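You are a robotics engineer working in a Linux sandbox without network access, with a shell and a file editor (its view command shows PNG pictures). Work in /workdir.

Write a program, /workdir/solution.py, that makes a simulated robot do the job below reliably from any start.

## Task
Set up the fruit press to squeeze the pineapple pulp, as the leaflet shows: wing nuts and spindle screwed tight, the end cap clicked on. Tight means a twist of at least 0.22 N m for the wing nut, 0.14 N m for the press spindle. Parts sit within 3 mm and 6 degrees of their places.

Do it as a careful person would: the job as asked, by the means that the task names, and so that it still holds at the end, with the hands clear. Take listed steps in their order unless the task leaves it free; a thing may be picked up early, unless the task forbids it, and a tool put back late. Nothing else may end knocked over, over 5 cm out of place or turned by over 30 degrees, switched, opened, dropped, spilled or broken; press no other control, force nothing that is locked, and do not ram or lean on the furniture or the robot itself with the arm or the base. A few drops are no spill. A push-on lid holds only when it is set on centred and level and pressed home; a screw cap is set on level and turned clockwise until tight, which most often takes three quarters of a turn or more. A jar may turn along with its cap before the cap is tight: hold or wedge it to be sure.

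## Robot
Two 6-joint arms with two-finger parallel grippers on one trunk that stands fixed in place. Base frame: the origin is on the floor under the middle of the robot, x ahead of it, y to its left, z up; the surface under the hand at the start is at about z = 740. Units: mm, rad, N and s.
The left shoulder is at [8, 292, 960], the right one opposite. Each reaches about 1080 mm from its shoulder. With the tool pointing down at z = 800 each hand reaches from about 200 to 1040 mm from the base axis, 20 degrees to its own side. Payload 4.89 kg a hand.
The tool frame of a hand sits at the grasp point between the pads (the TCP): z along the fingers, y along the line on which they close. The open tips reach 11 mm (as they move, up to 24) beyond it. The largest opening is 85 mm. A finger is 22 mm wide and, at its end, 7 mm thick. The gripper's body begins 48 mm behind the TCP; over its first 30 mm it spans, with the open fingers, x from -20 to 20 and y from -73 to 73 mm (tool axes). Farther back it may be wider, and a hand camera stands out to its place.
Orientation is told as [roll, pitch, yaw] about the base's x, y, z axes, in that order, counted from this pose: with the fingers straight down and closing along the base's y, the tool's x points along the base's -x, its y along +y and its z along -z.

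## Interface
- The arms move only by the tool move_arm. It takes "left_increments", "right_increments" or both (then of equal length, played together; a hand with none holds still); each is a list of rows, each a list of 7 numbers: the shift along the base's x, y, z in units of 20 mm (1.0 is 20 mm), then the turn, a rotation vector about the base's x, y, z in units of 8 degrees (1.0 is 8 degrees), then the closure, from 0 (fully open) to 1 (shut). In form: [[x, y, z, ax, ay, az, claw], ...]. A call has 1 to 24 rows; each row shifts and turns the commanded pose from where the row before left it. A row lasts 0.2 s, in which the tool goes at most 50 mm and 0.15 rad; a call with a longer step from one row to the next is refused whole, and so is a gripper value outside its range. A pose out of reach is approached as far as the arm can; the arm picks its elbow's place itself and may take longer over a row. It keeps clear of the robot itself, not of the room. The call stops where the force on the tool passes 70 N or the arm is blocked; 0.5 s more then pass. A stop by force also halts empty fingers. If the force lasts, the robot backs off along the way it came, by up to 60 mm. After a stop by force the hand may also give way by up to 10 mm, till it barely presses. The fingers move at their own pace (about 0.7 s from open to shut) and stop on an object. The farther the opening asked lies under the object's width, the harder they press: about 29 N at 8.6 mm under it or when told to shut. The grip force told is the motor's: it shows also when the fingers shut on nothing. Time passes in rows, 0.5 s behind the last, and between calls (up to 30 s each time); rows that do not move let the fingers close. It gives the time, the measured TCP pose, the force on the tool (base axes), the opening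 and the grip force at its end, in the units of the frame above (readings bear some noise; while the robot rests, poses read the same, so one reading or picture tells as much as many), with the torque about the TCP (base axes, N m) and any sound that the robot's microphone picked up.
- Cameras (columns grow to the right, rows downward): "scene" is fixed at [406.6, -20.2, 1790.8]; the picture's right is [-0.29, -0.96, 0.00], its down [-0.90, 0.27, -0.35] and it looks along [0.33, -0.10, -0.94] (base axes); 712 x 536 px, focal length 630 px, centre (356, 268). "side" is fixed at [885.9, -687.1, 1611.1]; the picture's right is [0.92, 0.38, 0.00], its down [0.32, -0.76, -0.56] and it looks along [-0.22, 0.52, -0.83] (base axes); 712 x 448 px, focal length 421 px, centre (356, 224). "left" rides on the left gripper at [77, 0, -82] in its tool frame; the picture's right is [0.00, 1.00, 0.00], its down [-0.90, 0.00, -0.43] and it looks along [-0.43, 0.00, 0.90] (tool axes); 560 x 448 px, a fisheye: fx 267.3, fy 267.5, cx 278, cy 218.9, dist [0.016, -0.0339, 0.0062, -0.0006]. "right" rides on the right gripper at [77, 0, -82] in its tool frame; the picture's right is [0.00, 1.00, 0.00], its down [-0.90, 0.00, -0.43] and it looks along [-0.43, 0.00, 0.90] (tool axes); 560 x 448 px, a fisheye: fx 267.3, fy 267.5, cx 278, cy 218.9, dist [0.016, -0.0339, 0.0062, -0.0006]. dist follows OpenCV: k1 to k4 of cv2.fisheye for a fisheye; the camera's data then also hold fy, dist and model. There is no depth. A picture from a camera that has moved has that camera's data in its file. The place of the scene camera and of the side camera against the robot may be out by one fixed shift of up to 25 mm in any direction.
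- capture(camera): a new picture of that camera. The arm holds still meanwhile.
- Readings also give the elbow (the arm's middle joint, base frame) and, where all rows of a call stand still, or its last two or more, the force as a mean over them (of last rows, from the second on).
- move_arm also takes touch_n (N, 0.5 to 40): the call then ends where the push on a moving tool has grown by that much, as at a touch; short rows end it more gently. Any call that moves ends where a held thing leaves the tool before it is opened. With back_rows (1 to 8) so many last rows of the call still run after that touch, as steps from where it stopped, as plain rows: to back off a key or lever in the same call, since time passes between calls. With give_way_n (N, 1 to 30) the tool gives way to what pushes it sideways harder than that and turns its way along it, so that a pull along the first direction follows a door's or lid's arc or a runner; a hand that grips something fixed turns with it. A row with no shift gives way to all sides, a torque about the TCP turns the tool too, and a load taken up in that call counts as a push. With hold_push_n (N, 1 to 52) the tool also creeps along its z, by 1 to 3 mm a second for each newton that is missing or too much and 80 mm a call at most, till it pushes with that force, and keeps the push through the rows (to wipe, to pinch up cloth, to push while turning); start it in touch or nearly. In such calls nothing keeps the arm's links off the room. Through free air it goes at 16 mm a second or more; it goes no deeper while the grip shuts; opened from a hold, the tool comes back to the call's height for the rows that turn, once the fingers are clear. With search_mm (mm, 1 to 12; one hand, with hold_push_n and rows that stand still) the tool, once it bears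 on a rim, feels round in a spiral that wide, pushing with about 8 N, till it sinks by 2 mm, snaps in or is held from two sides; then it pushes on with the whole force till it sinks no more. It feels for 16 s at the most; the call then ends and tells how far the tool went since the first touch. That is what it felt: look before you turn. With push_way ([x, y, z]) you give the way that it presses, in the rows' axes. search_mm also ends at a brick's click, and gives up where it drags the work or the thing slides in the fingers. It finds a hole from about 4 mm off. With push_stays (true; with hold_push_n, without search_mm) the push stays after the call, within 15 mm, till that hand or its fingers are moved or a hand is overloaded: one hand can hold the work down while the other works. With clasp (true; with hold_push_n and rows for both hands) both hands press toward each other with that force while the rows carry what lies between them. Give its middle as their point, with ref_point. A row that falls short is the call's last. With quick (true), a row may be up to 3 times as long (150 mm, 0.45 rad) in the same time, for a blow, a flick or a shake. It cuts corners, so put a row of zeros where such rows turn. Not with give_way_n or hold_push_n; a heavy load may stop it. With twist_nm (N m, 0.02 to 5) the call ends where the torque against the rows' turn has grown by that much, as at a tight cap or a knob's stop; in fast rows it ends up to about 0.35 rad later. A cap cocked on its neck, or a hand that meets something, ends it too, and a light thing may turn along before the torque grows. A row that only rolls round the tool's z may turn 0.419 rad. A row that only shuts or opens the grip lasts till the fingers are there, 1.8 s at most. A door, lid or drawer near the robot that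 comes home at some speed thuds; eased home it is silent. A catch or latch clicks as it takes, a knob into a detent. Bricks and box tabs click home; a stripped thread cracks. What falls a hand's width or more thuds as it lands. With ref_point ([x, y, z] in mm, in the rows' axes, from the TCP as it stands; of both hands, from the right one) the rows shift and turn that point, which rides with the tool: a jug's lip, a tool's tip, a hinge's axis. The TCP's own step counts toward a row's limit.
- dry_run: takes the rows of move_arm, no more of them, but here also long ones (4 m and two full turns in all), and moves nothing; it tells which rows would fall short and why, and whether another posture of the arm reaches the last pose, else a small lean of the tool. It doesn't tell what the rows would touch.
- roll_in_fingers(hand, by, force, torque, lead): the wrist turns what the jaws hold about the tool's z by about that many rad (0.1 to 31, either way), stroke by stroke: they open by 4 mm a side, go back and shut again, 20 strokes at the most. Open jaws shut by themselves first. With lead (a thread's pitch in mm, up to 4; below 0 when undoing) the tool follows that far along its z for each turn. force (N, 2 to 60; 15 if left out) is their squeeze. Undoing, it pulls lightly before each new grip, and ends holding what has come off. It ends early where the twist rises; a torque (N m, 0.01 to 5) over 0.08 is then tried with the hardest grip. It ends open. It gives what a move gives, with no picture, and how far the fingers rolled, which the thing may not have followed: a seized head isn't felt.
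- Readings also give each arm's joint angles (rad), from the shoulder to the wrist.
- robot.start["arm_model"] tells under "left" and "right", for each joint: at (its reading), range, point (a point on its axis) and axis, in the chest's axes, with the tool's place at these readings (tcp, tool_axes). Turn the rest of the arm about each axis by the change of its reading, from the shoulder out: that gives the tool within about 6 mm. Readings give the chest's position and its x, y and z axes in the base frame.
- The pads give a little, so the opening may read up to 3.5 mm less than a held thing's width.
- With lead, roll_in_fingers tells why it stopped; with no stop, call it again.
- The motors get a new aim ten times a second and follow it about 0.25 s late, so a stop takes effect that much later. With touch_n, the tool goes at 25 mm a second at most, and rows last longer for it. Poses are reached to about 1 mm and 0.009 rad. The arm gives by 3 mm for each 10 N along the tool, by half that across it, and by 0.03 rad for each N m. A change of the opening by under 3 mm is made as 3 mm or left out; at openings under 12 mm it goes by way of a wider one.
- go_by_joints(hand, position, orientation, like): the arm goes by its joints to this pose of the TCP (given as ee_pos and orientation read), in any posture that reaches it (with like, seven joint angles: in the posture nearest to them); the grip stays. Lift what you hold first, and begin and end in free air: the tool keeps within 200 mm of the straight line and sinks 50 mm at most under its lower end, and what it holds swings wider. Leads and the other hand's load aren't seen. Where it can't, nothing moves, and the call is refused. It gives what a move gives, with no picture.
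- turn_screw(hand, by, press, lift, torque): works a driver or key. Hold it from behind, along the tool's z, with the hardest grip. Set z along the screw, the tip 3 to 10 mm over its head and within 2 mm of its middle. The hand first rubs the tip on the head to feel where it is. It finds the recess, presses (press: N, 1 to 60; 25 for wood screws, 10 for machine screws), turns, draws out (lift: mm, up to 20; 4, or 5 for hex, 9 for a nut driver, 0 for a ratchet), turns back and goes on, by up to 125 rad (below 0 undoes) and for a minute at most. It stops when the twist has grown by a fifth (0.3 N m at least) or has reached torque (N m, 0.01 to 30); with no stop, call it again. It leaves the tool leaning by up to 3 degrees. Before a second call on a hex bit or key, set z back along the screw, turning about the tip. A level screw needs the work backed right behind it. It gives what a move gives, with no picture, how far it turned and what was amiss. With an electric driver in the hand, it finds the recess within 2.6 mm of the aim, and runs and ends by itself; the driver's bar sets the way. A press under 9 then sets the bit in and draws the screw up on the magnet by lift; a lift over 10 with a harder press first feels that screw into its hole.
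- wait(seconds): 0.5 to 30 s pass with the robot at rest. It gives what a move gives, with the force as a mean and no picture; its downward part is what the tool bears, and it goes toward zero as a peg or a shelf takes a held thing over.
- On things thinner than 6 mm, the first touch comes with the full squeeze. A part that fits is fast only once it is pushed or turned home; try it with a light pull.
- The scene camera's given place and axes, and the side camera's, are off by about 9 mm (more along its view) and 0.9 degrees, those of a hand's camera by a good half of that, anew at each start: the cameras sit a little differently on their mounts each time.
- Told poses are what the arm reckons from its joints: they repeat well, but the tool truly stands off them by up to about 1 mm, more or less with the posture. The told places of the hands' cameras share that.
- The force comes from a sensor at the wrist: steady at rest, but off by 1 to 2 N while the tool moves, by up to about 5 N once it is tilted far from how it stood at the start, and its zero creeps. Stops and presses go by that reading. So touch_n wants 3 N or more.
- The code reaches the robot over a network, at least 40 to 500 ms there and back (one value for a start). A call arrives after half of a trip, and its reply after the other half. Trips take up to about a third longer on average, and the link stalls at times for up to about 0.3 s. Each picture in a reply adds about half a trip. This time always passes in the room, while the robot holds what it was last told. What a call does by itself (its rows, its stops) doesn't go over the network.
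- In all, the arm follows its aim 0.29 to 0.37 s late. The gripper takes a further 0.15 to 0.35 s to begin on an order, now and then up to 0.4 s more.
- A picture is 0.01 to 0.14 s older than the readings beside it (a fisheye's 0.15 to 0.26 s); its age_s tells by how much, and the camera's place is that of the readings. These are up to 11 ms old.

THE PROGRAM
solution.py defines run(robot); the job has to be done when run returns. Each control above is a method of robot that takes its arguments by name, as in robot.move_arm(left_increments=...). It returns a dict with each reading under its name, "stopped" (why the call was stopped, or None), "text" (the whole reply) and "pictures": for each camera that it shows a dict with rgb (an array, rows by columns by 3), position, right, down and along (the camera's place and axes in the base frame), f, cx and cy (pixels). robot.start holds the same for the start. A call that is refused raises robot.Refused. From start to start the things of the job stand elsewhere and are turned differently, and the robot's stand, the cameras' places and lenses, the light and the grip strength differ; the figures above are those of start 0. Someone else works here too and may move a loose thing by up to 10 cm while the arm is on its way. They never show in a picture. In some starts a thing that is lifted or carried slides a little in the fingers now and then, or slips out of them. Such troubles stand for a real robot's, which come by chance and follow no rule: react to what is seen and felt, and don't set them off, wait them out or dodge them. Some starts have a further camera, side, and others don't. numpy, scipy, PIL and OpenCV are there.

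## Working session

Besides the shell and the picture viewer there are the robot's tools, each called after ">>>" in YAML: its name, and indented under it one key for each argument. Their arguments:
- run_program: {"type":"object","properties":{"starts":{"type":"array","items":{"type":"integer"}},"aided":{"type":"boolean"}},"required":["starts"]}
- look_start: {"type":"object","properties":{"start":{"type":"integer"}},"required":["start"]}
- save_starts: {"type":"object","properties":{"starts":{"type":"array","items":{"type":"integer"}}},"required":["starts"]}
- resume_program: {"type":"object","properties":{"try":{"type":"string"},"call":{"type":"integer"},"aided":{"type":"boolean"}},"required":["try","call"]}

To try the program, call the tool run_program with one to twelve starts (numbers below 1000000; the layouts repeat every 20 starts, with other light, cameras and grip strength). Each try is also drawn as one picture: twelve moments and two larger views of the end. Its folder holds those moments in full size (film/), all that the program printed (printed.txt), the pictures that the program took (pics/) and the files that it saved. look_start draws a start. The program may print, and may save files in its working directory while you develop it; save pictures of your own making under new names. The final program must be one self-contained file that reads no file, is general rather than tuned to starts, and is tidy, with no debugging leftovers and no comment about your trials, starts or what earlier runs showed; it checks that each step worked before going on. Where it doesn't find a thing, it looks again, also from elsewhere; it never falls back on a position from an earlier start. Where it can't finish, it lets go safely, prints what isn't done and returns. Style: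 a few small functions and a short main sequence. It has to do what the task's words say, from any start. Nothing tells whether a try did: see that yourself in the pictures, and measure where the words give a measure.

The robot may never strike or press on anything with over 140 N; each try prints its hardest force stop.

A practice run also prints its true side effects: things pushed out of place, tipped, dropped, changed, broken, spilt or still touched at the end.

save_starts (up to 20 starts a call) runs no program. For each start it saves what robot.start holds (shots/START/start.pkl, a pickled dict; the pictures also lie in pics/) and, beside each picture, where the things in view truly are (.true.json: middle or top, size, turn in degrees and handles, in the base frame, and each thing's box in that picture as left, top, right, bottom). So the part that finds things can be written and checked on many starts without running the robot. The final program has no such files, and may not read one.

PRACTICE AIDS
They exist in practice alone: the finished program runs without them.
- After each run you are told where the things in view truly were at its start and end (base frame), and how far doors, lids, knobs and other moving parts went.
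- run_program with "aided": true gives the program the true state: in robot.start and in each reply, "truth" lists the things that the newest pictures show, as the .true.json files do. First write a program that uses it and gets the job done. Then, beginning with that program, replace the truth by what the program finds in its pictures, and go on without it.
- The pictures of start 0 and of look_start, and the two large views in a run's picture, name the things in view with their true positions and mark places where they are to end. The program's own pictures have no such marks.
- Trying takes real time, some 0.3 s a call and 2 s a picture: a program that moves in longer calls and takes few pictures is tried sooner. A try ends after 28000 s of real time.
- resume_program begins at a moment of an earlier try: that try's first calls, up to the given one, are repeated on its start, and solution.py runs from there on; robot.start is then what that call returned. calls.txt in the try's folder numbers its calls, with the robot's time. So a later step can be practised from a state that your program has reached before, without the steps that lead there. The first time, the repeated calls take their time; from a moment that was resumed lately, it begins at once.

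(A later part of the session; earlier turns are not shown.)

View /tmp/m8.jpg

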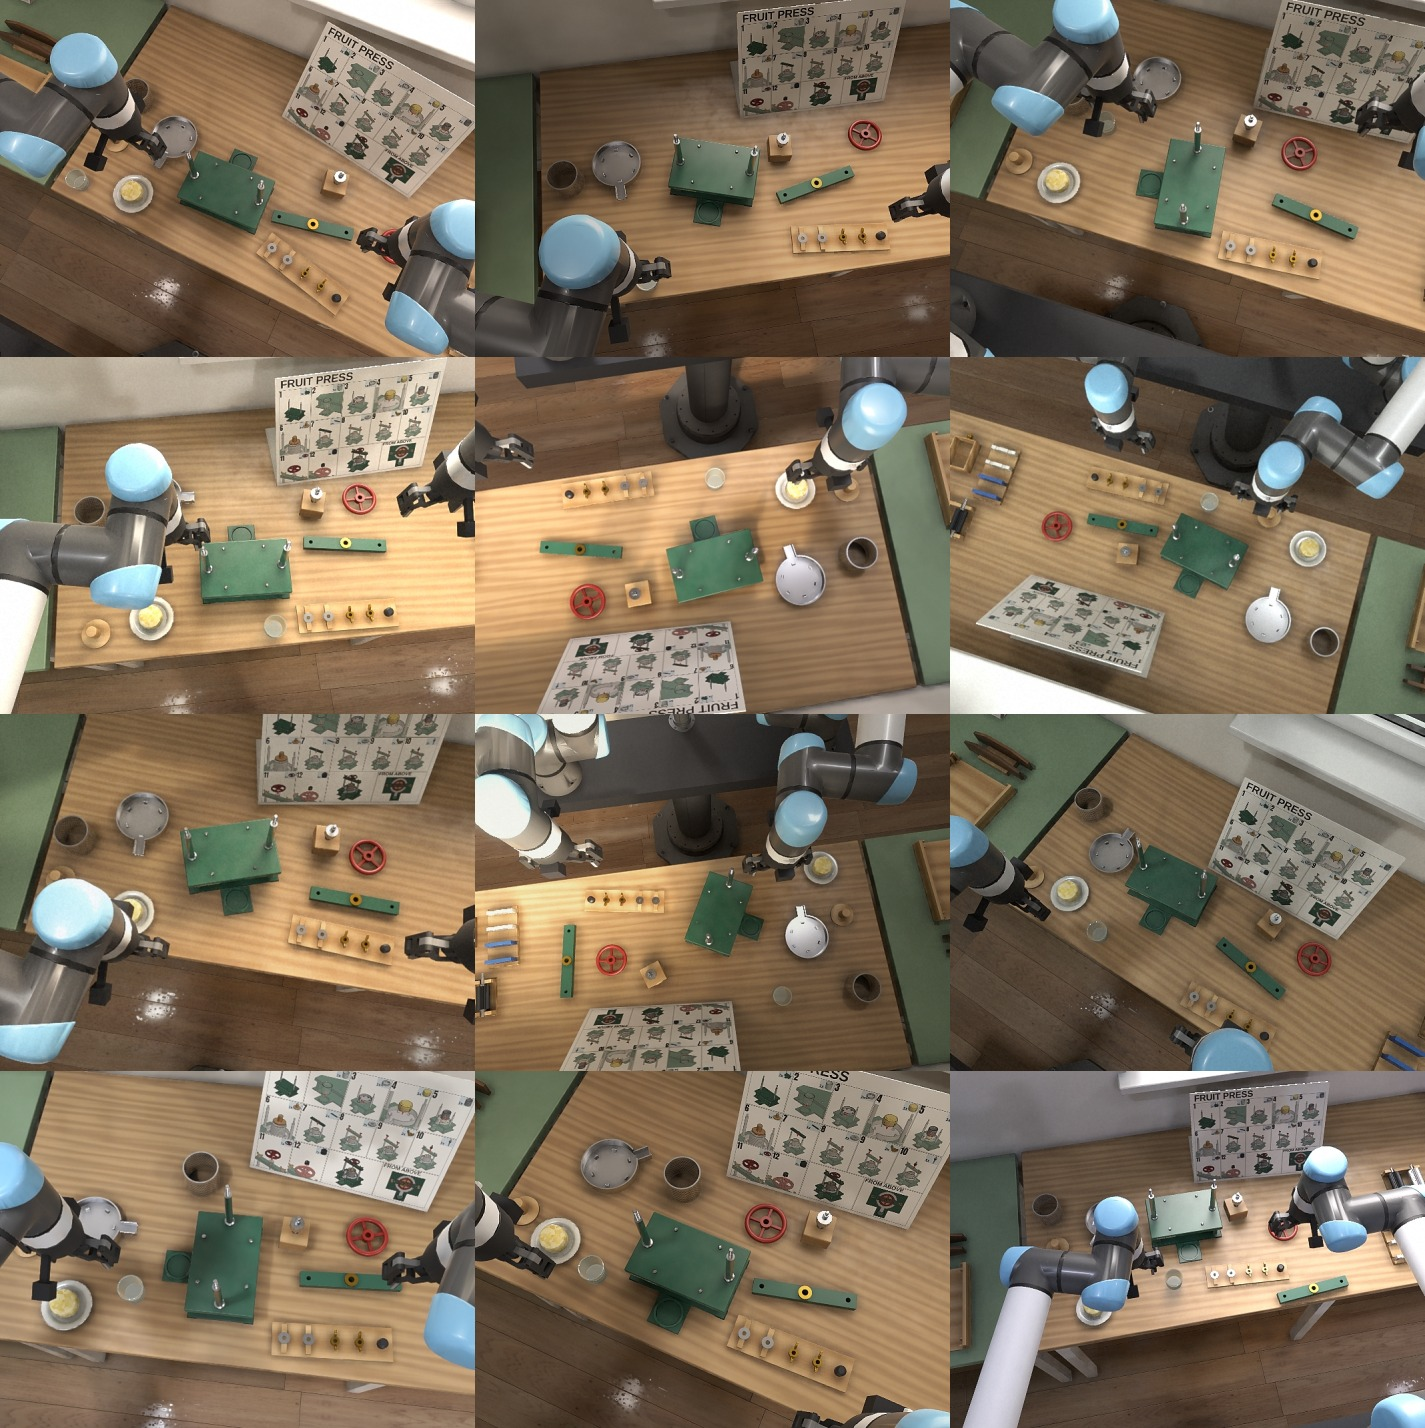

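```bash
mkdir -p /workdir/dev; cd /workdir; cat > dev/lib0.py <<'E'
import numpy as np, cv2, pickle, time
from scipy.spatial.transform import Rotation as Rot
R0=np.diag([-1.,1,-1])
def rpy2R(o): return Rot.from_euler('xyz',o).as_matrix()@R0
def R2rpy(R): return Rot.from_matrix(R@R0).as_euler('xyz')
def down(yaw,pitch=0.,roll=0.): return rpy2R([roll,pitch,yaw])
class Arm:
    def __init__(s,robot,name):
        s.robot=robot;s.name=name;s.r=robot.start
        s.p=s.pos();s.R=s.rot();s.claw=0.
    def pos(s): return np.array(s.r[s.name+'_ee_pos'],float)
    def rot(s): return rpy2R(s.r[s.name+'_orientation'])
    def rows(s,p,R,claw,v,w):
        d=p-s.p; rv=Rot.from_matrix(R@s.R.T).as_rotvec()
        n=int(max(1,np.ceil(np.linalg.norm(d)/v),np.ceil(np.linalg.norm(rv)/w)))
        return [list(d/n/20)+list(np.degrees(rv)/n/8)+[claw]]*n
    def go(s,p=None,R=None,claw=None,v=45,w=.14,hold=0,**kw):
        p=s.p if p is None else np.array(p,float); R=s.R if R is None else R
        claw=s.claw if claw is None else claw
        rows=s.rows(p,R,claw,v,w)+[[0]*6+[claw]]*hold
        for i in range(0,len(rows),24):
            s.r=s.robot.move_arm(**{s.name+'_increments':[[float(x) for x in r] for r in rows[i:i+24]]},**kw)
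            if s.r['stopped']: break
        s.claw=claw
        if s.r['stopped']:
            print('stopped',s.r['stopped']); s.p=s.pos(); s.R=s.rot()
        else: s.p=p;s.R=R
        return s.r
    def view(s,target,dist,yaw,tilt):
        "camera looks at target from dist; tilt = angle of the view from the vertical, toward yaw"
        R=down(yaw,np.radians(25.5)-tilt)
        a=R@np.array([-.43,0,.903])
        return np.array(target)-a*dist-R@np.array([77,0,-82.]),R
E
cat > dev/e1.py <<'E'
def run(robot):
    T={}
    for t in robot.start['truth']['things'] if isinstance(robot.start['truth'],dict) else robot.start['truth']:
        T.setdefault(t['name'],t)
    print(robot.start['truth'])
    L=Arm(robot,'left');R=Arm(robot,'right')
    r=R.go(R.p+[0,0,20]); print(r['text']); print(r.keys(), r['pictures'].keys())
    r=robot.capture(camera='right'); print(r['text']); print(r.keys()); print({k:v for k,v in r['pictures']['right'].items() if k!='rgb'})
    def shot(A,name,c,dist,yaw,tilt,via=True):
        p,Rm=A.view(c,dist,np.radians(yaw),np.radians(tilt))
        if via:
            A.go([A.p[0],A.p[1],max(A.p[2],1020)]); A.go([p[0],p[1],max(p[2],1020)],Rm)
        A.go(p,Rm,hold=1)
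        r=robot.capture(camera=A.name)
        print(name,dist,yaw,tilt,np.round(p),A.pos(),A.r['t'])
        pickle.dump(r['pictures'][A.name],open(f'v_{name}_{yaw}_{tilt}.pkl','wb'))
    c=lambda n:np.array(T[n]['centre'])
    shot(R,'washer',c('thick washer'),130,0,10)
    shot(R,'washer',c('thick washer'),140,0,50,False)
    shot(R,'nut',c('wing nut'),130,0,10,False)
    shot(R,'nut',c('wing nut'),150,60,55,False)
    shot(R,'cap',c('end cap'),140,0,10,False)
    shot(R,'bar',c('crossbar'),150,0,10,False)
    shot(R,'bar',c('crossbar'),160,0,50,False)
    shot(R,'wheel',c('hand wheel'),140,0,5)
    shot(R,'wheel',c('hand wheel'),160,0,45,False)
    shot(R,'spindle',c('press spindle'),200,0,70)
    shot(R,'spindle',c('press spindle')+[0,0,50],140,0,5)
    shot(R,'post',[705,-189,960],150,0,65)
    shot(R,'frame',[710,-99,800],330,0,5)
    R.go([500,-450,1100],down(0))
    shot(L,'frame2',[690,-99,800],280,0,55)
    shot(L,'glass',c('juice glass'),170,0,10)
    shot(L,'glass',c('juice glass'),170,0,50,False)
    shot(L,'pulp',c('pineapple pulp bundle'),150,0,10)
    shot(L,'pulp',c('pineapple pulp bundle'),170,0,55,False)
    shot(L,'piston',c('wooden piston'),170,0,55,False)
    shot(L,'sleeve',c('perforated sleeve'),180,0,10)
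    shot(L,'sleeve',c('perforated sleeve'),180,0,55,False)
    shot(L,'pan',c('juice pan'),160,0,10)
    shot(L,'pan',c('juice pan'),170,0,50,False)
    L.go([L.p[0],L.p[1],1100]);L.go([550,300,1100],down(0))
    shot(R,'leaf1',[1030,-270,880],300,0,60)
    shot(R,'leaf2',[1030,-400,820],240,0,55,False)
E
cat dev/lib0.py dev/e1.py > solution.py; grep -h leaflet shots/*/pics/*.true.json | python3 -c "
import sys,json
for l in sys.stdin:
    print([t for t in json.loads(l)['things'] if t['name']=='leaflet'])
"; cat shots/*/pics/*.true.json | grep -o '"name": "[a-z ]*"' | sort | uniq -c
```

```text
[{'name': 'leaflet', 'centre': [892.0, -331.0, 873.0], 'size': [420.0, 193.0, 265.0], 'yaw': -88.0, 'tilt': 0, 'foot_top_z': [740.0, 1005.0], 'box': [-2, 250, 200, 427]}]
[{'name': 'leaflet', 'centre': [892.0, -331.0, 873.0], 'size': [420.0, 193.0, 265.0], 'yaw': -88.0, 'tilt': 0, 'foot_top_z': [740.0, 1005.0], 'box': [161, 230, 428, 384]}]
[{'name': 'leaflet', 'centre': [892.0, -331.0, 873.0], 'size': [420.0, 193.0, 265.0], 'yaw': -88.0, 'tilt': 0, 'foot_top_z': [740.0, 1005.0], 'box': [454, 0, 712, 216]}]
[{'name': 'leaflet', 'centre': [892.0, -331.0, 873.0], 'size': [420.0, 193.0, 265.0], 'yaw': -88.0, 'tilt': 0, 'foot_top_z': [740.0, 1005.0], 'box': [435, 76, 712, 355]}]
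[{'name': 'leaflet', 'centre': [928.0, -298.0, 873.0], 'size': [420.0, 193.0, 265.0], 'yaw': -78.0, 'tilt': 0, 'foot_top_z': [740.0, 1005.0], 'box': [22, 248, 206, 414]}]
[{'name': 'leaflet', 'centre': [928.0, -298.0, 873.0], 'size': [420.0, 193.0, 265.0], 'yaw': -78.0, 'tilt': 0, 'foot_top_z': [740.0, 1005.0], 'box': [171, 223, 471, 409]}]
[{'name': 'leaflet', 'centre': [928.0, -298.0, 873.0], 'size': [420.0, 193.0, 265.0], 'yaw': -78.0, 'tilt': 0, 'foot_top_z': [740.0, 1005.0], 'box': [19, 412, 330, 536]}]
[{'name': 'leaflet', 'centre': [928.0, -298.0, 873.0], 'size': [420.0, 193.0, 265.0], 'yaw': -78.0, 'tilt': 0, 'foot_top_z': [740.0, 1005.0], 'box': [415, 20, 712, 325]}]
     80 "name": "crossbar"
     80 "name": "end cap"
     80 "name": "hand wheel"
     80 "name": "juice glass"
     80 "name": "juice pan"
      8 "name": "leaflet"
     72 "name": "parts board"
     80 "name": "perforated sleeve"
     80 "name": "pineapple pulp bundle"
     80 "name": "press frame"
     80 "name": "press spindle"
     72 "name": "small saucer"
      8 "name": "spindle block"
    160 "name": "thick washer"
    160 "name": "wing nut"
     80 "name": "wooden piston"
```

>>> run_program:
  starts: [0]
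  aided: true

```text
start 0: the program ran to its end; ended at 106 s after 79 calls; force stops 0; side effects: none; picture: runs/002_start0/film.png
truly, at the start (base frame, mm): press frame middle [684.0, -99.0, 858.0], turned -84.0 degrees; juice glass middle [500.0, -140.0, 765.0], turned -139.0 degrees; juice pan middle [939.0, 59.0, 753.0], turned 106.0 degrees; perforated sleeve middle [922.0, 236.0, 775.0], turned -169.0 degrees; pineapple pulp bundle middle [653.0, 175.0, 763.0], turned -93.0 degrees; wooden piston middle [670.0, 306.0, 763.0], turned 176.0 degrees; crossbar middle [656.0, -380.0, 752.0], turned -99.0 degrees; thick washer middle [533.0, -286.0, 758.0], turned -84.0 degrees; thick washer middle [538.0, -335.0, 758.0], turned -84.0 degrees; hand wheel middle [805.0, -484.0, 748.0], turned 174.0 degrees; wing nut middle [543.0, -390.0, 758.0], turned 6.0 degrees; wing nut middle [548.0, -440.0, 758.0], turned 6.0 degrees; press spindle middle [775.0, -323.0, 801.0], turned -113.0 degrees; end cap middle [553.0, -487.0, 757.0], turned -84.0 degrees; parts board middle [543.0, -385.0, 748.0], turned -84.0 degrees; small saucer middle [653.0, 175.0, 748.0], turned -93.0 degrees
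truly, at the end (base frame, mm): press frame middle [684.0, -99.0, 858.0], turned -84.0 degrees; juice glass middle [500.0, -140.0, 765.0], turned -139.0 degrees; juice pan middle [888.0, -2.0, 753.0], turned 107.0 degrees; perforated sleeve middle [922.0, 236.0, 775.0], turned -169.0 degrees; pineapple pulp bundle middle [653.0, 175.0, 763.0], turned -93.0 degrees; wooden piston middle [670.0, 306.0, 763.0], turned 176.0 degrees; crossbar middle [656.0, -380.0, 752.0], turned -99.0 degrees; thick washer middle [533.0, -286.0, 758.0], turned -84.0 degrees; thick washer middle [538.0, -335.0, 758.0], turned -84.0 degrees; hand wheel middle [805.0, -484.0, 748.0], turned 174.0 degrees; wing nut middle [543.0, -390.0, 758.0], turned 6.0 degrees; wing nut middle [548.0, -440.0, 758.0], turned 6.0 degrees; press spindle middle [775.0, -323.0, 801.0], turned -113.0 degrees; end cap middle [553.0, -487.0, 757.0], turned -84.0 degrees; leaflet middle [1020.0, -321.0, 873.0], turned -93.0 degrees; spindle block middle [775.0, -323.0, 762.0], turned -113.0 degrees
out the tool's z of: [3.316, -2.618]
chest position: [-0.1, -0.1, 959.9]
chest axes: [[1.0, 0.0, 0.0], [0.0, 1.0, 0.0], [0.0, 0.0, 1.0]]
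dict_keys(['stopped', 'text', 't', 'left_ee_pos', 'left_orientation', 'left_ft_force', 'left_moment', 'left_opening', 'left_finger_force', 'left_joint angles', 'left_elbow', 'right_ee_pos', 'right_orientation', 'right_ft_force', 'right_moment', 'right_opening', 'right_finger_force', 'right_joint angles', 'right_elbow', "right joints allow a turn about the tool's z of", 'chest position', 'chest axes', 'truth', 'pictures']) dict_keys([])
taken
dict_keys(['stopped', 'text', 'taken', 'truth', 'pictures'])
{'position': array([ 433.4, -445. , 1191.5]), 'right': array([ 1.e-03,  1.e+00, -5.e-04]), 'down': array([ 9.028e-01, -7.000e-04,  4.302e-01]), 'along': array([ 4.302e-01, -9.000e-04, -9.028e-01]), 'f': 267.3, 'cx': 278.0, 'cy': 218.9, 'fy': 267.5, 'dist': array([ 0.016 , -0.0339,  0.0062, -0.0006]), 'model': 'fisheye', 'age_s': 0.215}
washer 130 0 10 [ 563. -286.  786.] [ 562.4 -285.4  786.5] 6.8
washer 140 0 50 [ 530. -286.  805.] [ 529.8 -285.6  805.6] 8.9
nut 130 0 10 [ 573. -390.  786.] [ 572.8 -389.2  786.6] 11.0
nut 150 60 55 [ 535. -403.  811.] [ 534.8 -402.8  811.2] 14.2
cap 140 0 10 [ 581. -487.  795.] [ 580.3 -486.8  796. ] 17.3
bar 150 0 10 [ 682. -380.  800.] [ 681.7 -379.5  800.1] 19.2
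bar 160 0 50 [ 638. -380.  812.] [ 636.8 -380.1  813. ] 21.3
wheel 140 0 5 [ 836. -484.  784.] [ 831.  -481.2  783.4] 27.5
wheel 160 0 45 [ 792. -484.  810.] [ 786.4 -481.1  809.6] 29.6
spindle 200 0 70 [ 699. -323.  865.] [ 694.1 -320.7  865.6] 35.1
spindle 140 0 5 [ 806. -323.  887.] [ 801.7 -320.5  887. ] 41.0
post 150 0 65 [ 681. -189. 1009.] [ 676.  -185.9 1009.5] 46.0
frame 330 0 5 [ 725.  -99. 1025.] [ 719.7  -96.2 1024.6] 50.7
frame2 280 0 55 [568. -99. 927.] [567.9 -99.3 927.2] 57.8
glass 170 0 10 [ 523. -140.  833.] [ 522.4 -140.   832.8] 63.5
glass 170 0 50 [ 474. -140.  832.] [ 473.6 -140.   832.1] 65.6
pulp 150 0 10 [679. 175. 811.] [678.6 175.1 811.9] 73.9
pulp 170 0 55 [621. 175. 827.] [620.4 175.1 828. ] 76.2
piston 170 0 55 [638. 306. 827.] [637.5 306.8 828.3] 77.9
sleeve 180 0 10 [943. 236. 853.] [881.5 250.3 853.3] 84.0
sleeve 180 0 55 [882. 236. 845.] [820.1 250.4 845.7] 86.3
pan 160 0 10 [964.  59. 811.] [884.4 108.4 811.7] 91.9
pan 170 0 50 [913.  59. 820.] [834.  108.1 820.1] 94.2
leaf1 300 0 60 [ 880. -270. 1006.] [ 874.7 -267.3 1005.7] 104.3
leaf2 240 0 55 [ 941. -400.  924.] [ 935.8 -397.7  923.6] 106.2
```

```bash
cd /workdir; ls runs/002_start0 runs/002_start0/* | head -80; head -c 6000 runs/002_start0/printed.txt | tail -c 3200; head -30 runs/002_start0/calls.txt
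```

```text
runs/002_start0/calls.txt
runs/002_start0/film.png
runs/002_start0/printed.txt
runs/002_start0/solution.py
runs/002_start0/v_bar_0_10.pkl
runs/002_start0/v_bar_0_50.pkl
runs/002_start0/v_cap_0_10.pkl
runs/002_start0/v_frame2_0_55.pkl
runs/002_start0/v_frame_0_5.pkl
runs/002_start0/v_glass_0_10.pkl
runs/002_start0/v_glass_0_50.pkl
runs/002_start0/v_leaf1_0_60.pkl
runs/002_start0/v_leaf2_0_55.pkl
runs/002_start0/v_nut_0_10.pkl
runs/002_start0/v_nut_60_55.pkl
runs/002_start0/v_pan_0_10.pkl
runs/002_start0/v_pan_0_50.pkl
runs/002_start0/v_piston_0_55.pkl
runs/002_start0/v_post_0_65.pkl
runs/002_start0/v_pulp_0_10.pkl
runs/002_start0/v_pulp_0_55.pkl
runs/002_start0/v_sleeve_0_10.pkl
runs/002_start0/v_sleeve_0_55.pkl
runs/002_start0/v_spindle_0_5.pkl
runs/002_start0/v_spindle_0_70.pkl
runs/002_start0/v_washer_0_10.pkl
runs/002_start0/v_washer_0_50.pkl
runs/002_start0/v_wheel_0_45.pkl
runs/002_start0/v_wheel_0_5.pkl

runs/002_start0:
calls.txt
film
film.png
pics
printed.txt
solution.py
v_bar_0_10.pkl
v_bar_0_50.pkl
v_cap_0_10.pkl
v_frame2_0_55.pkl
v_frame_0_5.pkl
v_glass_0_10.pkl
v_glass_0_50.pkl
v_leaf1_0_60.pkl
v_leaf2_0_55.pkl
v_nut_0_10.pkl
v_nut_60_55.pkl
v_pan_0_10.pkl
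v_pan_0_50.pkl
v_piston_0_55.pkl
v_post_0_65.pkl
v_pulp_0_10.pkl
v_pulp_0_55.pkl
v_sleeve_0_10.pkl
v_sleeve_0_55.pkl
v_spindle_0_5.pkl
v_spindle_0_70.pkl
v_washer_0_10.pkl
v_washer_0_50.pkl
v_wheel_0_45.pkl
v_wheel_0_5.pkl

runs/002_start0/film:
00_0s.png
01_14s.png
02_19s.png
03_32s.png
04_43s.png
05_50s.png
06_62s.png
07_67s.png
08_80s.png
09_92s.png
10_99s.png
11_106s.png

runs/002_start0/pics:
000_left.json
000_left.png
.0, 748.0], 'size': [110.0, 110.0, 16.0], 'yaw': -93.0, 'tilt': 0, 'foot_top_z': [740.0, 756.0]}]
t: 1.6
left_ee_pos: [555.4, 73.9, 1081.4]
left_orientation: [0.0, 0.0, 0.0]
left_ft_force: [-0.2, 0.2, 0.1]
left_moment: [-0.03, -0.03, 0.0]
left_opening: 85.1
left_finger_force: 0.1
left_joint angles: [0.386, 0.239, 0.0, 1.459, 1.696, 1.571, 0.386]
left_elbow: [149.8, 376.0, 1372.9]
right_ee_pos: [509.0, -446.1, 1109.7]
right_orientation: [0.0, 0.0, 0.0]
right_ft_force: [0.5, 0.5, -0.2]
right_moment: [-0.06, 0.07, -0.01]
right_opening: 85.1
right_finger_force: 0.0
right_joint angles: [-0.36, -0.145, 0.0, 1.789, 1.644, 1.571, -0.36]
right_elbow: [4.9, -391.9, 1380.9]
right joints allow a turn about the tool's z of: [3.316, -2.618]
chest position: [-0.1, -0.1, 959.9]
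chest axes: [[1.0, 0.0, 0.0], [0.0, 1.0, 0.0], [0.0, 0.0, 1.0]]
dict_keys(['stopped', 'text', 't', 'left_ee_pos', 'left_orientation', 'left_ft_force', 'left_moment', 'left_opening', 'left_finger_force', 'left_joint angles', 'left_elbow', 'right_ee_pos', 'right_orientation', 'right_ft_force', 'right_moment', 'right_opening', 'right_finger_force', 'right_joint angles', 'right_elbow', "right joints allow a turn about the tool's z of", 'chest position', 'chest axes', 'truth', 'pictures']) dict_keys([])
taken
dict_keys(['stopped', 'text', 'taken', 'truth', 'pictures'])
{'position': array([ 433.4, -445. , 1191.5]), 'right': array([ 1.e-03,  1.e+00, -5.e-04]), 'down': array([ 9.028e-01, -7.000e-04,  4.302e-01]), 'along': array([ 4.302e-01, -9.000e-04, -9.028e-01]), 'f': 267.3, 'cx': 278.0, 'cy': 218.9, 'fy': 267.5, 'dist': array([ 0.016 , -0.0339,  0.0062, -0.0006]), 'model': 'fisheye', 'age_s': 0.215}
washer 130 0 10 [ 563. -286.  786.] [ 562.4 -285.4  786.5] 6.8
washer 140 0 50 [ 530. -286.  805.] [ 529.8 -285.6  805.6] 8.9
nut 130 0 10 [ 573. -390.  786.] [ 572.8 -389.2  786.6] 11.0
nut 150 60 55 [ 535. -403.  811.] [ 534.8 -402.8  811.2] 14.2
cap 140 0 10 [ 581. -487.  795.] [ 580.3 -486.8  796. ] 17.3
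bar 150 0 10 [ 682. -380.  800.] [ 681.7 -379.5  800.1] 19.2
bar 160 0 50 [ 638. -380.  812.] [ 636.8 -380.1  813. ] 21.3
wheel 140 0 5 [ 836. -484.  784.] [ 831.  -481.2  783.4] 27.5
wheel 160 0 45 [ 792. -484.  810.] [ 786.4 -481.1  809.6] 29.6
spindle 200 0 70 [ 699. -323.  865.] [ 694.1 -320.7  865.6] 35.1
spindle 140 0 5 [ 806. -323.  887.] [ 801.7 -320.5  887. ] 41.0
post 150 0 65 [ 681. -189. 1009.] [ 676.  -185.9 1009.5] 46.0
frame 330 0 5 [ 725.  -99. 1025.] [ 719.7  -96.2 1024.6] 50.7
frame2 280 0 55 [568. -99. 927.] [567.9 -99.3 927.2] 57.8
glass 170 0 10 [ 523. -140.  833.] [ 522.4 -140.   832.8] 63.5
glass 170 0 50 [ 474. -140.  832.] [ 473.6 -140.   832.1] 65.6
pulp 150 0 10 [679. 175. 811.] [678.6 175.1 811.9] 73.9
pulp 170 0 55 [621. 175. 827.] [620.4 175.1 828. ] 76.2
piston 170 0 55 [638. 306. 827.] [637.5 306.8 828.3] 77.9
sleeve 180 0 10 [943. 236. 853.] [881.5 250.3 853.3] 84.0
sleeve 180 0 55 [882. 236. 845.] [820.1 250.4 845.7] 86.3
pan 160 0 10 [964.  59. 811.] [884.4 108.4 811.7] 91.9
pan 170 0 50 [913.  59. 820.] [834.  108.1 820.1] 94.2
leaf1 300 0 60 [ 880. -270. 1006.] [ 874.7 -267.3 1005.7] 104.3
leaf2 240 0 55 [ 941. -400.  924.] [ 935.8 -397.7  923.6] 106.2
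1 1.6 s move_arm
2 1.7 s capture
3 2.7 s move_arm
4 4.6 s move_arm
5 6.8 s move_arm
6 6.9 s capture
7 8.9 s move_arm
8 9.0 s capture
9 11.0 s move_arm
10 11.2 s capture
11 14.2 s move_arm
12 14.3 s capture
13 17.3 s move_arm
14 17.4 s capture
15 19.2 s move_arm
16 19.3 s capture
17 21.3 s move_arm
18 21.5 s capture
19 23.3 s move_arm
20 25.4 s move_arm
21 27.5 s move_arm
22 27.6 s capture
23 29.6 s move_arm
24 29.8 s capture
25 31.6 s move_arm
26 33.3 s move_arm
27 35.1 s move_arm
28 35.2 s capture
29 36.8 s move_arm
30 39.4 s move_arm
```

```bash
cd /workdir; cat > dev/mont.py <<'E'
import sys,pickle,cv2,numpy as np
def mont(ims,cols,out):
    h=max(i.shape[0] for i in ims);w=max(i.shape[1] for i in ims)
    ims=[cv2.copyMakeBorder(i,0,h-i.shape[0],0,w-i.shape[1],0) for i in ims]
    while len(ims)%cols: ims.append(ims[0]*0)
    cv2.imwrite(out,np.vstack([np.hstack(ims[i:i+cols]) for i in range(0,len(ims),cols)]))
def load(n,run='002_start0'): return pickle.load(open(f'/workdir/runs/{run}/v_{n}.pkl','rb'))
def crop(n,half=110,z=3,c=(278,219),run='002_start0'):
    im=load(n,run)['rgb'][...,::-1]
    return cv2.resize(im[c[1]-half:c[1]+half,c[0]-half:c[0]+half],None,fx=z,fy=z,interpolation=cv2.INTER_CUBIC)
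E
cd dev; python3 -c "
from mont import *
mont([crop(n,80,3) for n in 'washer_0_10 washer_0_50 nut_0_10 nut_60_55 cap_0_10 post_0_65'.split()],3,'/tmp/a.png')
mont([crop(n,120,2) for n in 'bar_0_10 bar_0_50 wheel_0_5 wheel_0_45 spindle_0_70 spindle_0_5'.split()],3,'/tmp/b.png')
mont([load(n)['rgb'][...,::-1] for n in 'frame_0_5 frame2_0_55 pan_0_10 pan_0_50'.split()],2,'/tmp/c.png')
mont([crop(n,120,2) for n in 'glass_0_10 glass_0_50 pulp_0_10 pulp_0_55 piston_0_55 sleeve_0_10'.split()],3,'/tmp/d.png')
mont([cv2.resize(load(n)['rgb'][40:400,:,::-1],None,fx=2,fy=2,interpolation=cv2.INTER_CUBIC) for n in 'leaf1_0_60 leaf2_0_55'.split()],1,'/tmp/e.png')
"
```

```text
(no output)
```

View /tmp/a.png

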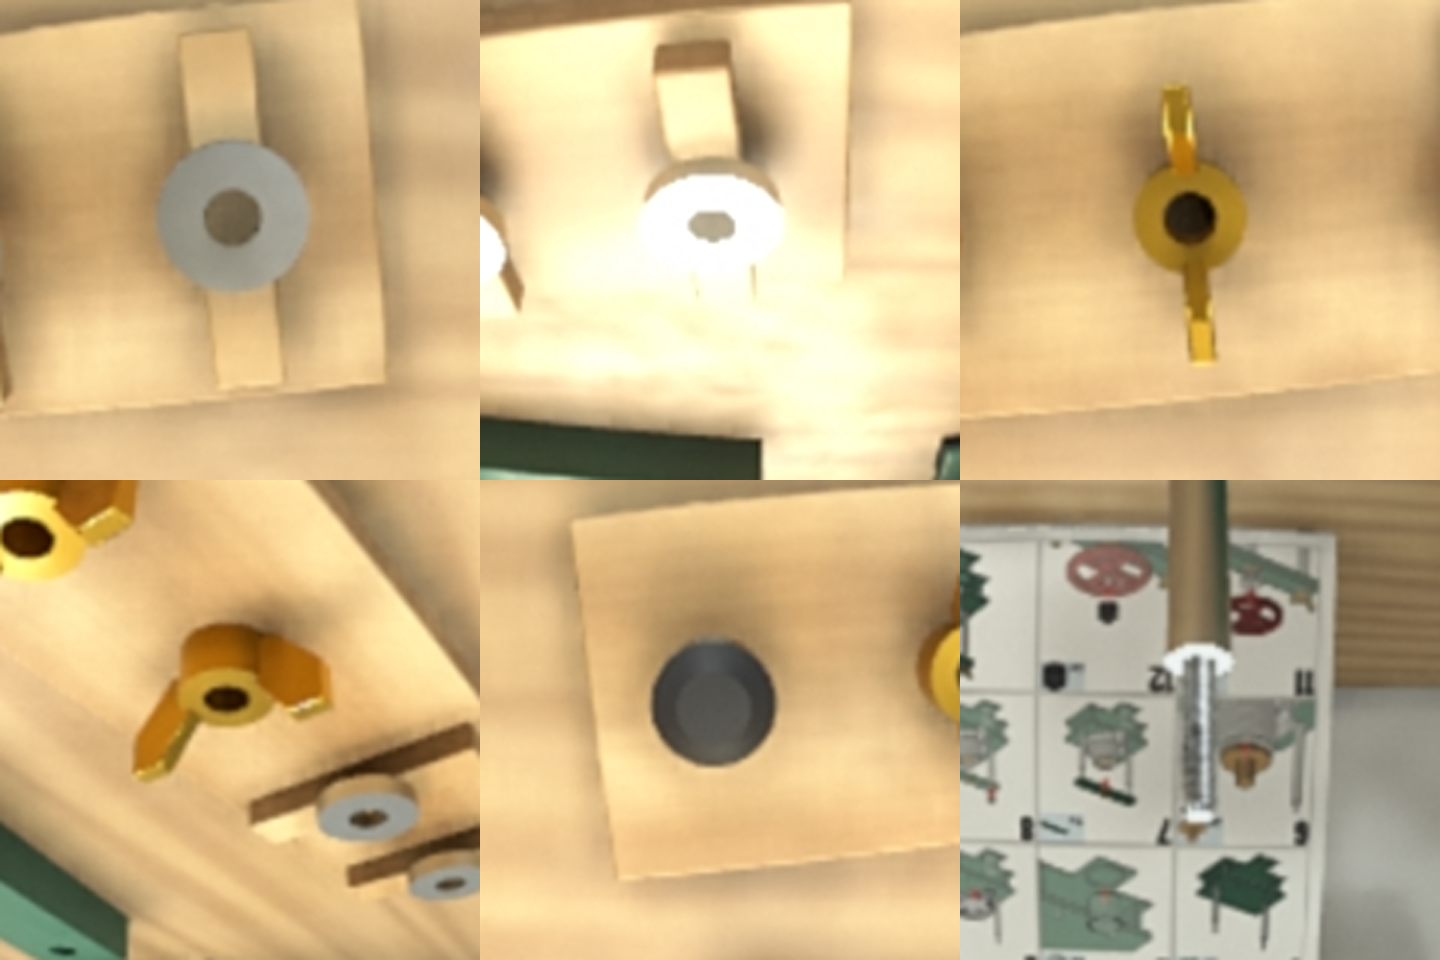

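View /tmp/b.png

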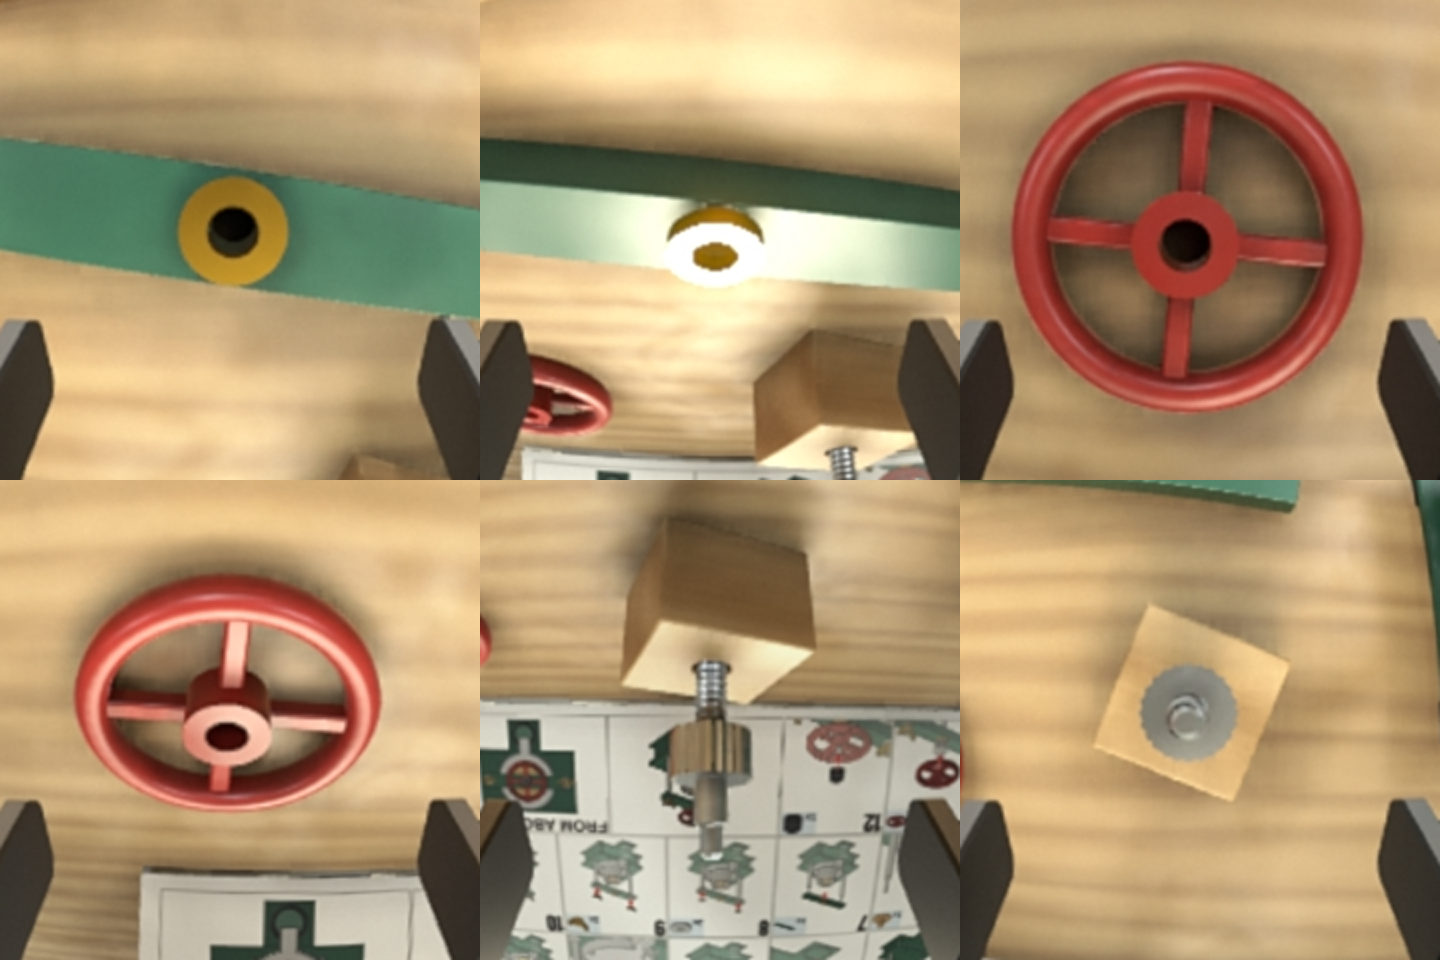

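View /tmp/c.png

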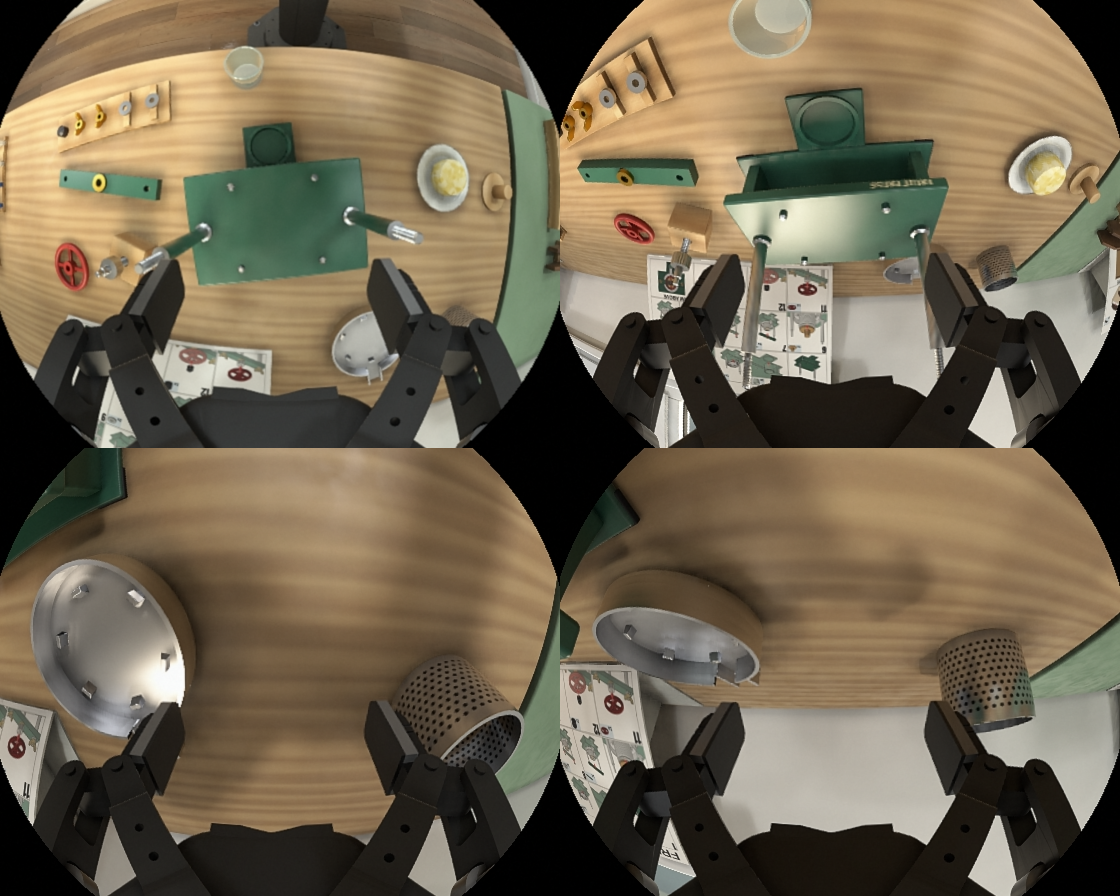

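View /tmp/d.png

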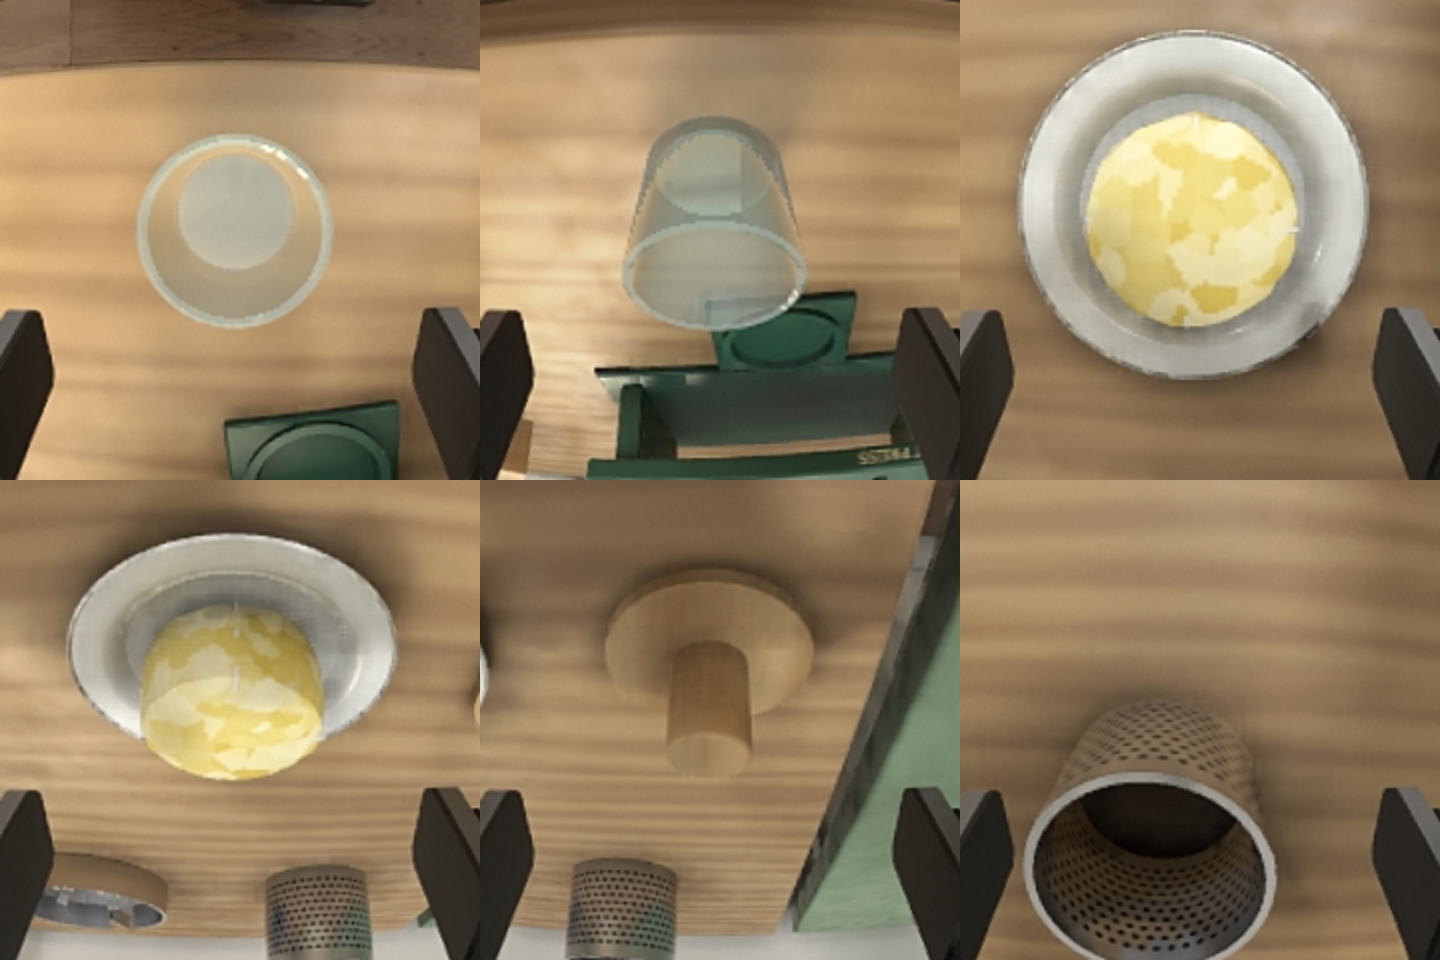

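View /tmp/e.png

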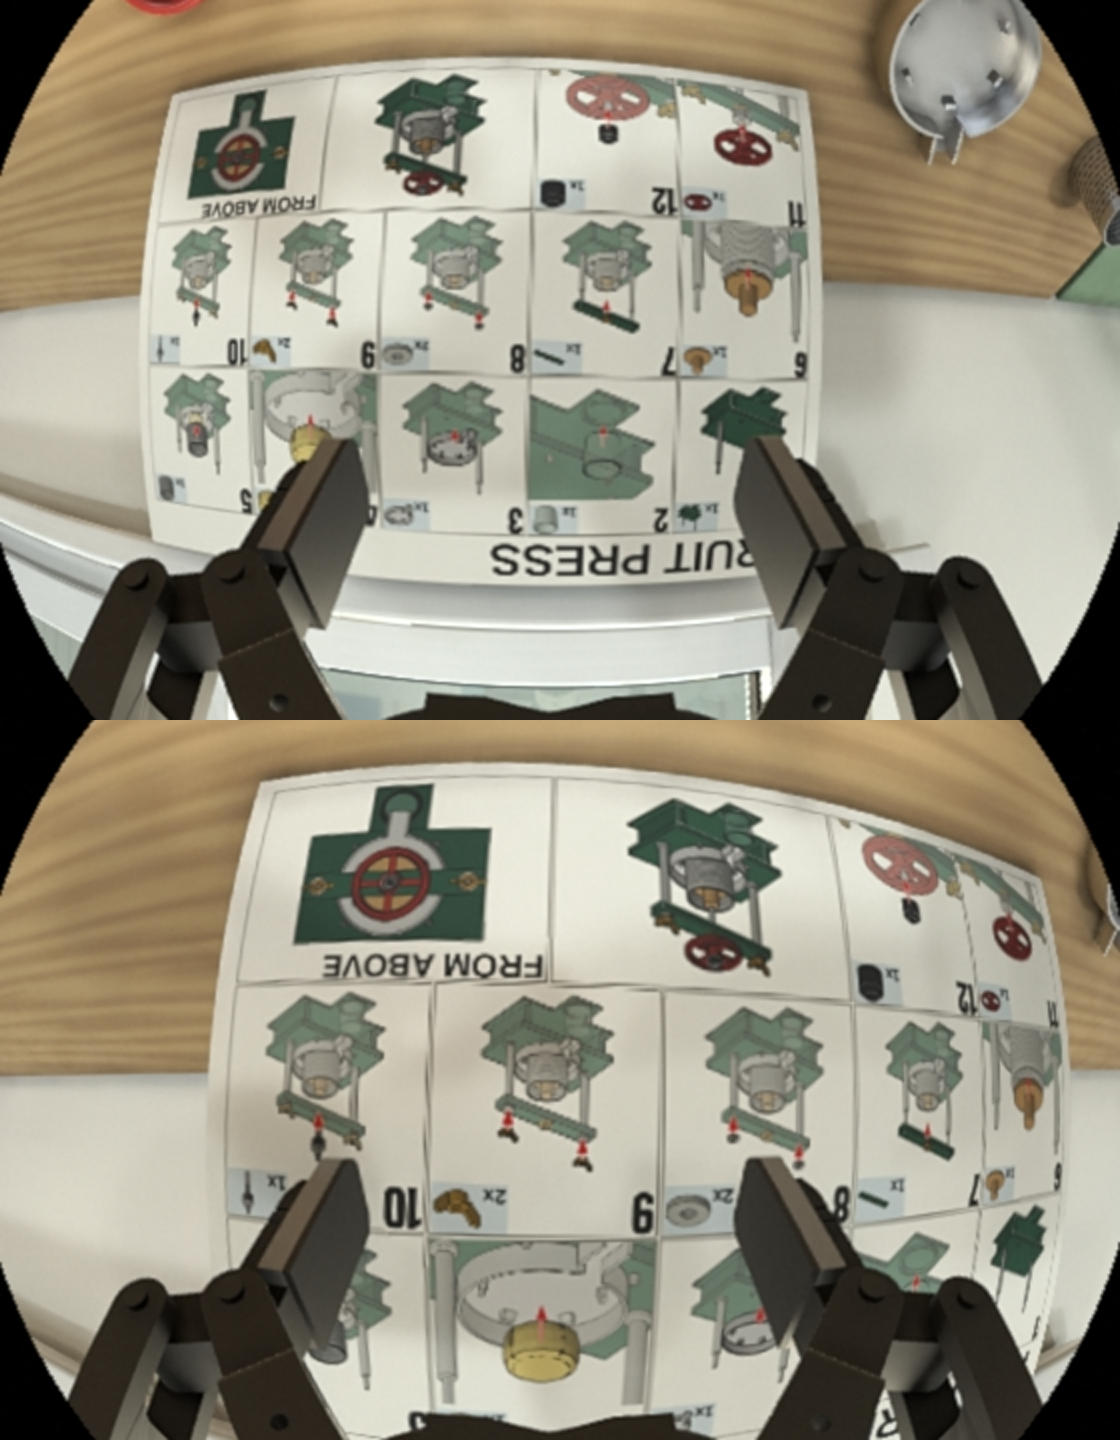

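```bash
cd /workdir
cat > dev/cam0.py <<'E'
import numpy as np, cv2, pickle
from scipy.spatial.transform import Rotation as Rot
class Cam:
    def __init__(s,pic,fix=np.zeros(6)):
        s.pic=pic; s.rgb=pic['rgb']
        R=np.array([pic['right'],pic['down'],pic['along']]).T
        u,_,vt=np.linalg.svd(R);R=u@vt
        s.c=np.array(pic['position'])+R@fix[:3]; s.R=R@Rot.from_rotvec(fix[3:]).as_matrix()
        s.f=np.array([pic['f'],pic.get('fy',pic['f'])]); s.pp=np.array([pic['cx'],pic['cy']]); s.k=pic.get('dist')
    def proj(s,P):
        v=(np.asarray(P,float)-s.c)@s.R
        if s.k is None: return v[...,:2]/v[...,2:]*s.f+s.pp
        r=np.hypot(v[...,0],v[...,1])+1e-9; t=np.arctan2(r,v[...,2]); t2=t*t; k=s.k
        td=t*(1+t2*(k[0]+t2*(k[1]+t2*(k[2]+t2*k[3]))))
        return v[...,:2]*(td/r)[...,None]*s.f+s.pp
    def ray(s,uv):
        m=(np.asarray(uv,float)-s.pp)/s.f; td=np.linalg.norm(m,axis=-1)+1e-12; t=td.copy();k=s.k
        for _ in range(12):
            t2=t*t;t=td/(1+t2*(k[0]+t2*(k[1]+t2*(k[2]+t2*k[3]))))
        v=np.concatenate([m*(np.sin(t)/td)[...,None],np.cos(t)[...,None]],-1)
        return v@s.R.T
    def at(s,uv,z):
        d=s.ray(uv); return s.c+d*((z-s.c[2])/d[...,2])[...,None]
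    def plane(s,o,ex,ey,half,res):
        nx,ny=int(half[0]/res),int(half[1]/res)
        a,b=np.meshgrid(np.arange(-nx,nx+1)*res,np.arange(-ny,ny+1)*res)
        uv=s.proj(np.array(o)+a[...,None]*np.array(ex)+b[...,None]*np.array(ey)).astype(np.float32)
        return cv2.remap(s.rgb,uv[...,0],uv[...,1],cv2.INTER_CUBIC)[...,::-1].copy()
def grid(im,res,step,off=(0,0),flip=False):
    h,w=im.shape[:2];cx,cy=w//2,h//2;o=im.copy()
    for i in range(-60,61):
        x=int(round(cx+(i*step-off[0]%step)/res));y=int(round(cy+(i*step+(off[1]%step if flip else -(off[1]%step)))/res))
        cv2.line(o,(x,0),(x,h),(255,0,255),1);cv2.line(o,(0,y),(w,y),(255,0,255),1)
        if i%2==0:
            cv2.putText(im,f'{i*step+off[0]-off[0]%step:.0f}',(x+2,12),0,.4,(0,0,255));cv2.putText(im,f'{(-i if flip else i)*step+off[1]-off[1]%step:.0f}',(2,y-2),0,.4,(0,0,255))
    return cv2.addWeighted(im,.75,o,.25,0)
E
cd dev; python3 -c "
from mont import *; from cam0 import *
a=np.radians(-84);ex=np.array([np.cos(a),np.sin(a),0]);ey=np.array([-np.sin(a),np.cos(a),0])
ims=[]
for n,z in [('frame_0_5',810),('frame2_0_55',810),('frame_0_5',745),('glass_0_50',745)]:
    c=Cam(load(n)); ims.append(grid(c.plane([684,-99,z],ex,-ey,(130,125),.4),.4,10,flip=True))
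mont(ims,2,'/tmp/a.png')
"
```

```text
(no output)
```

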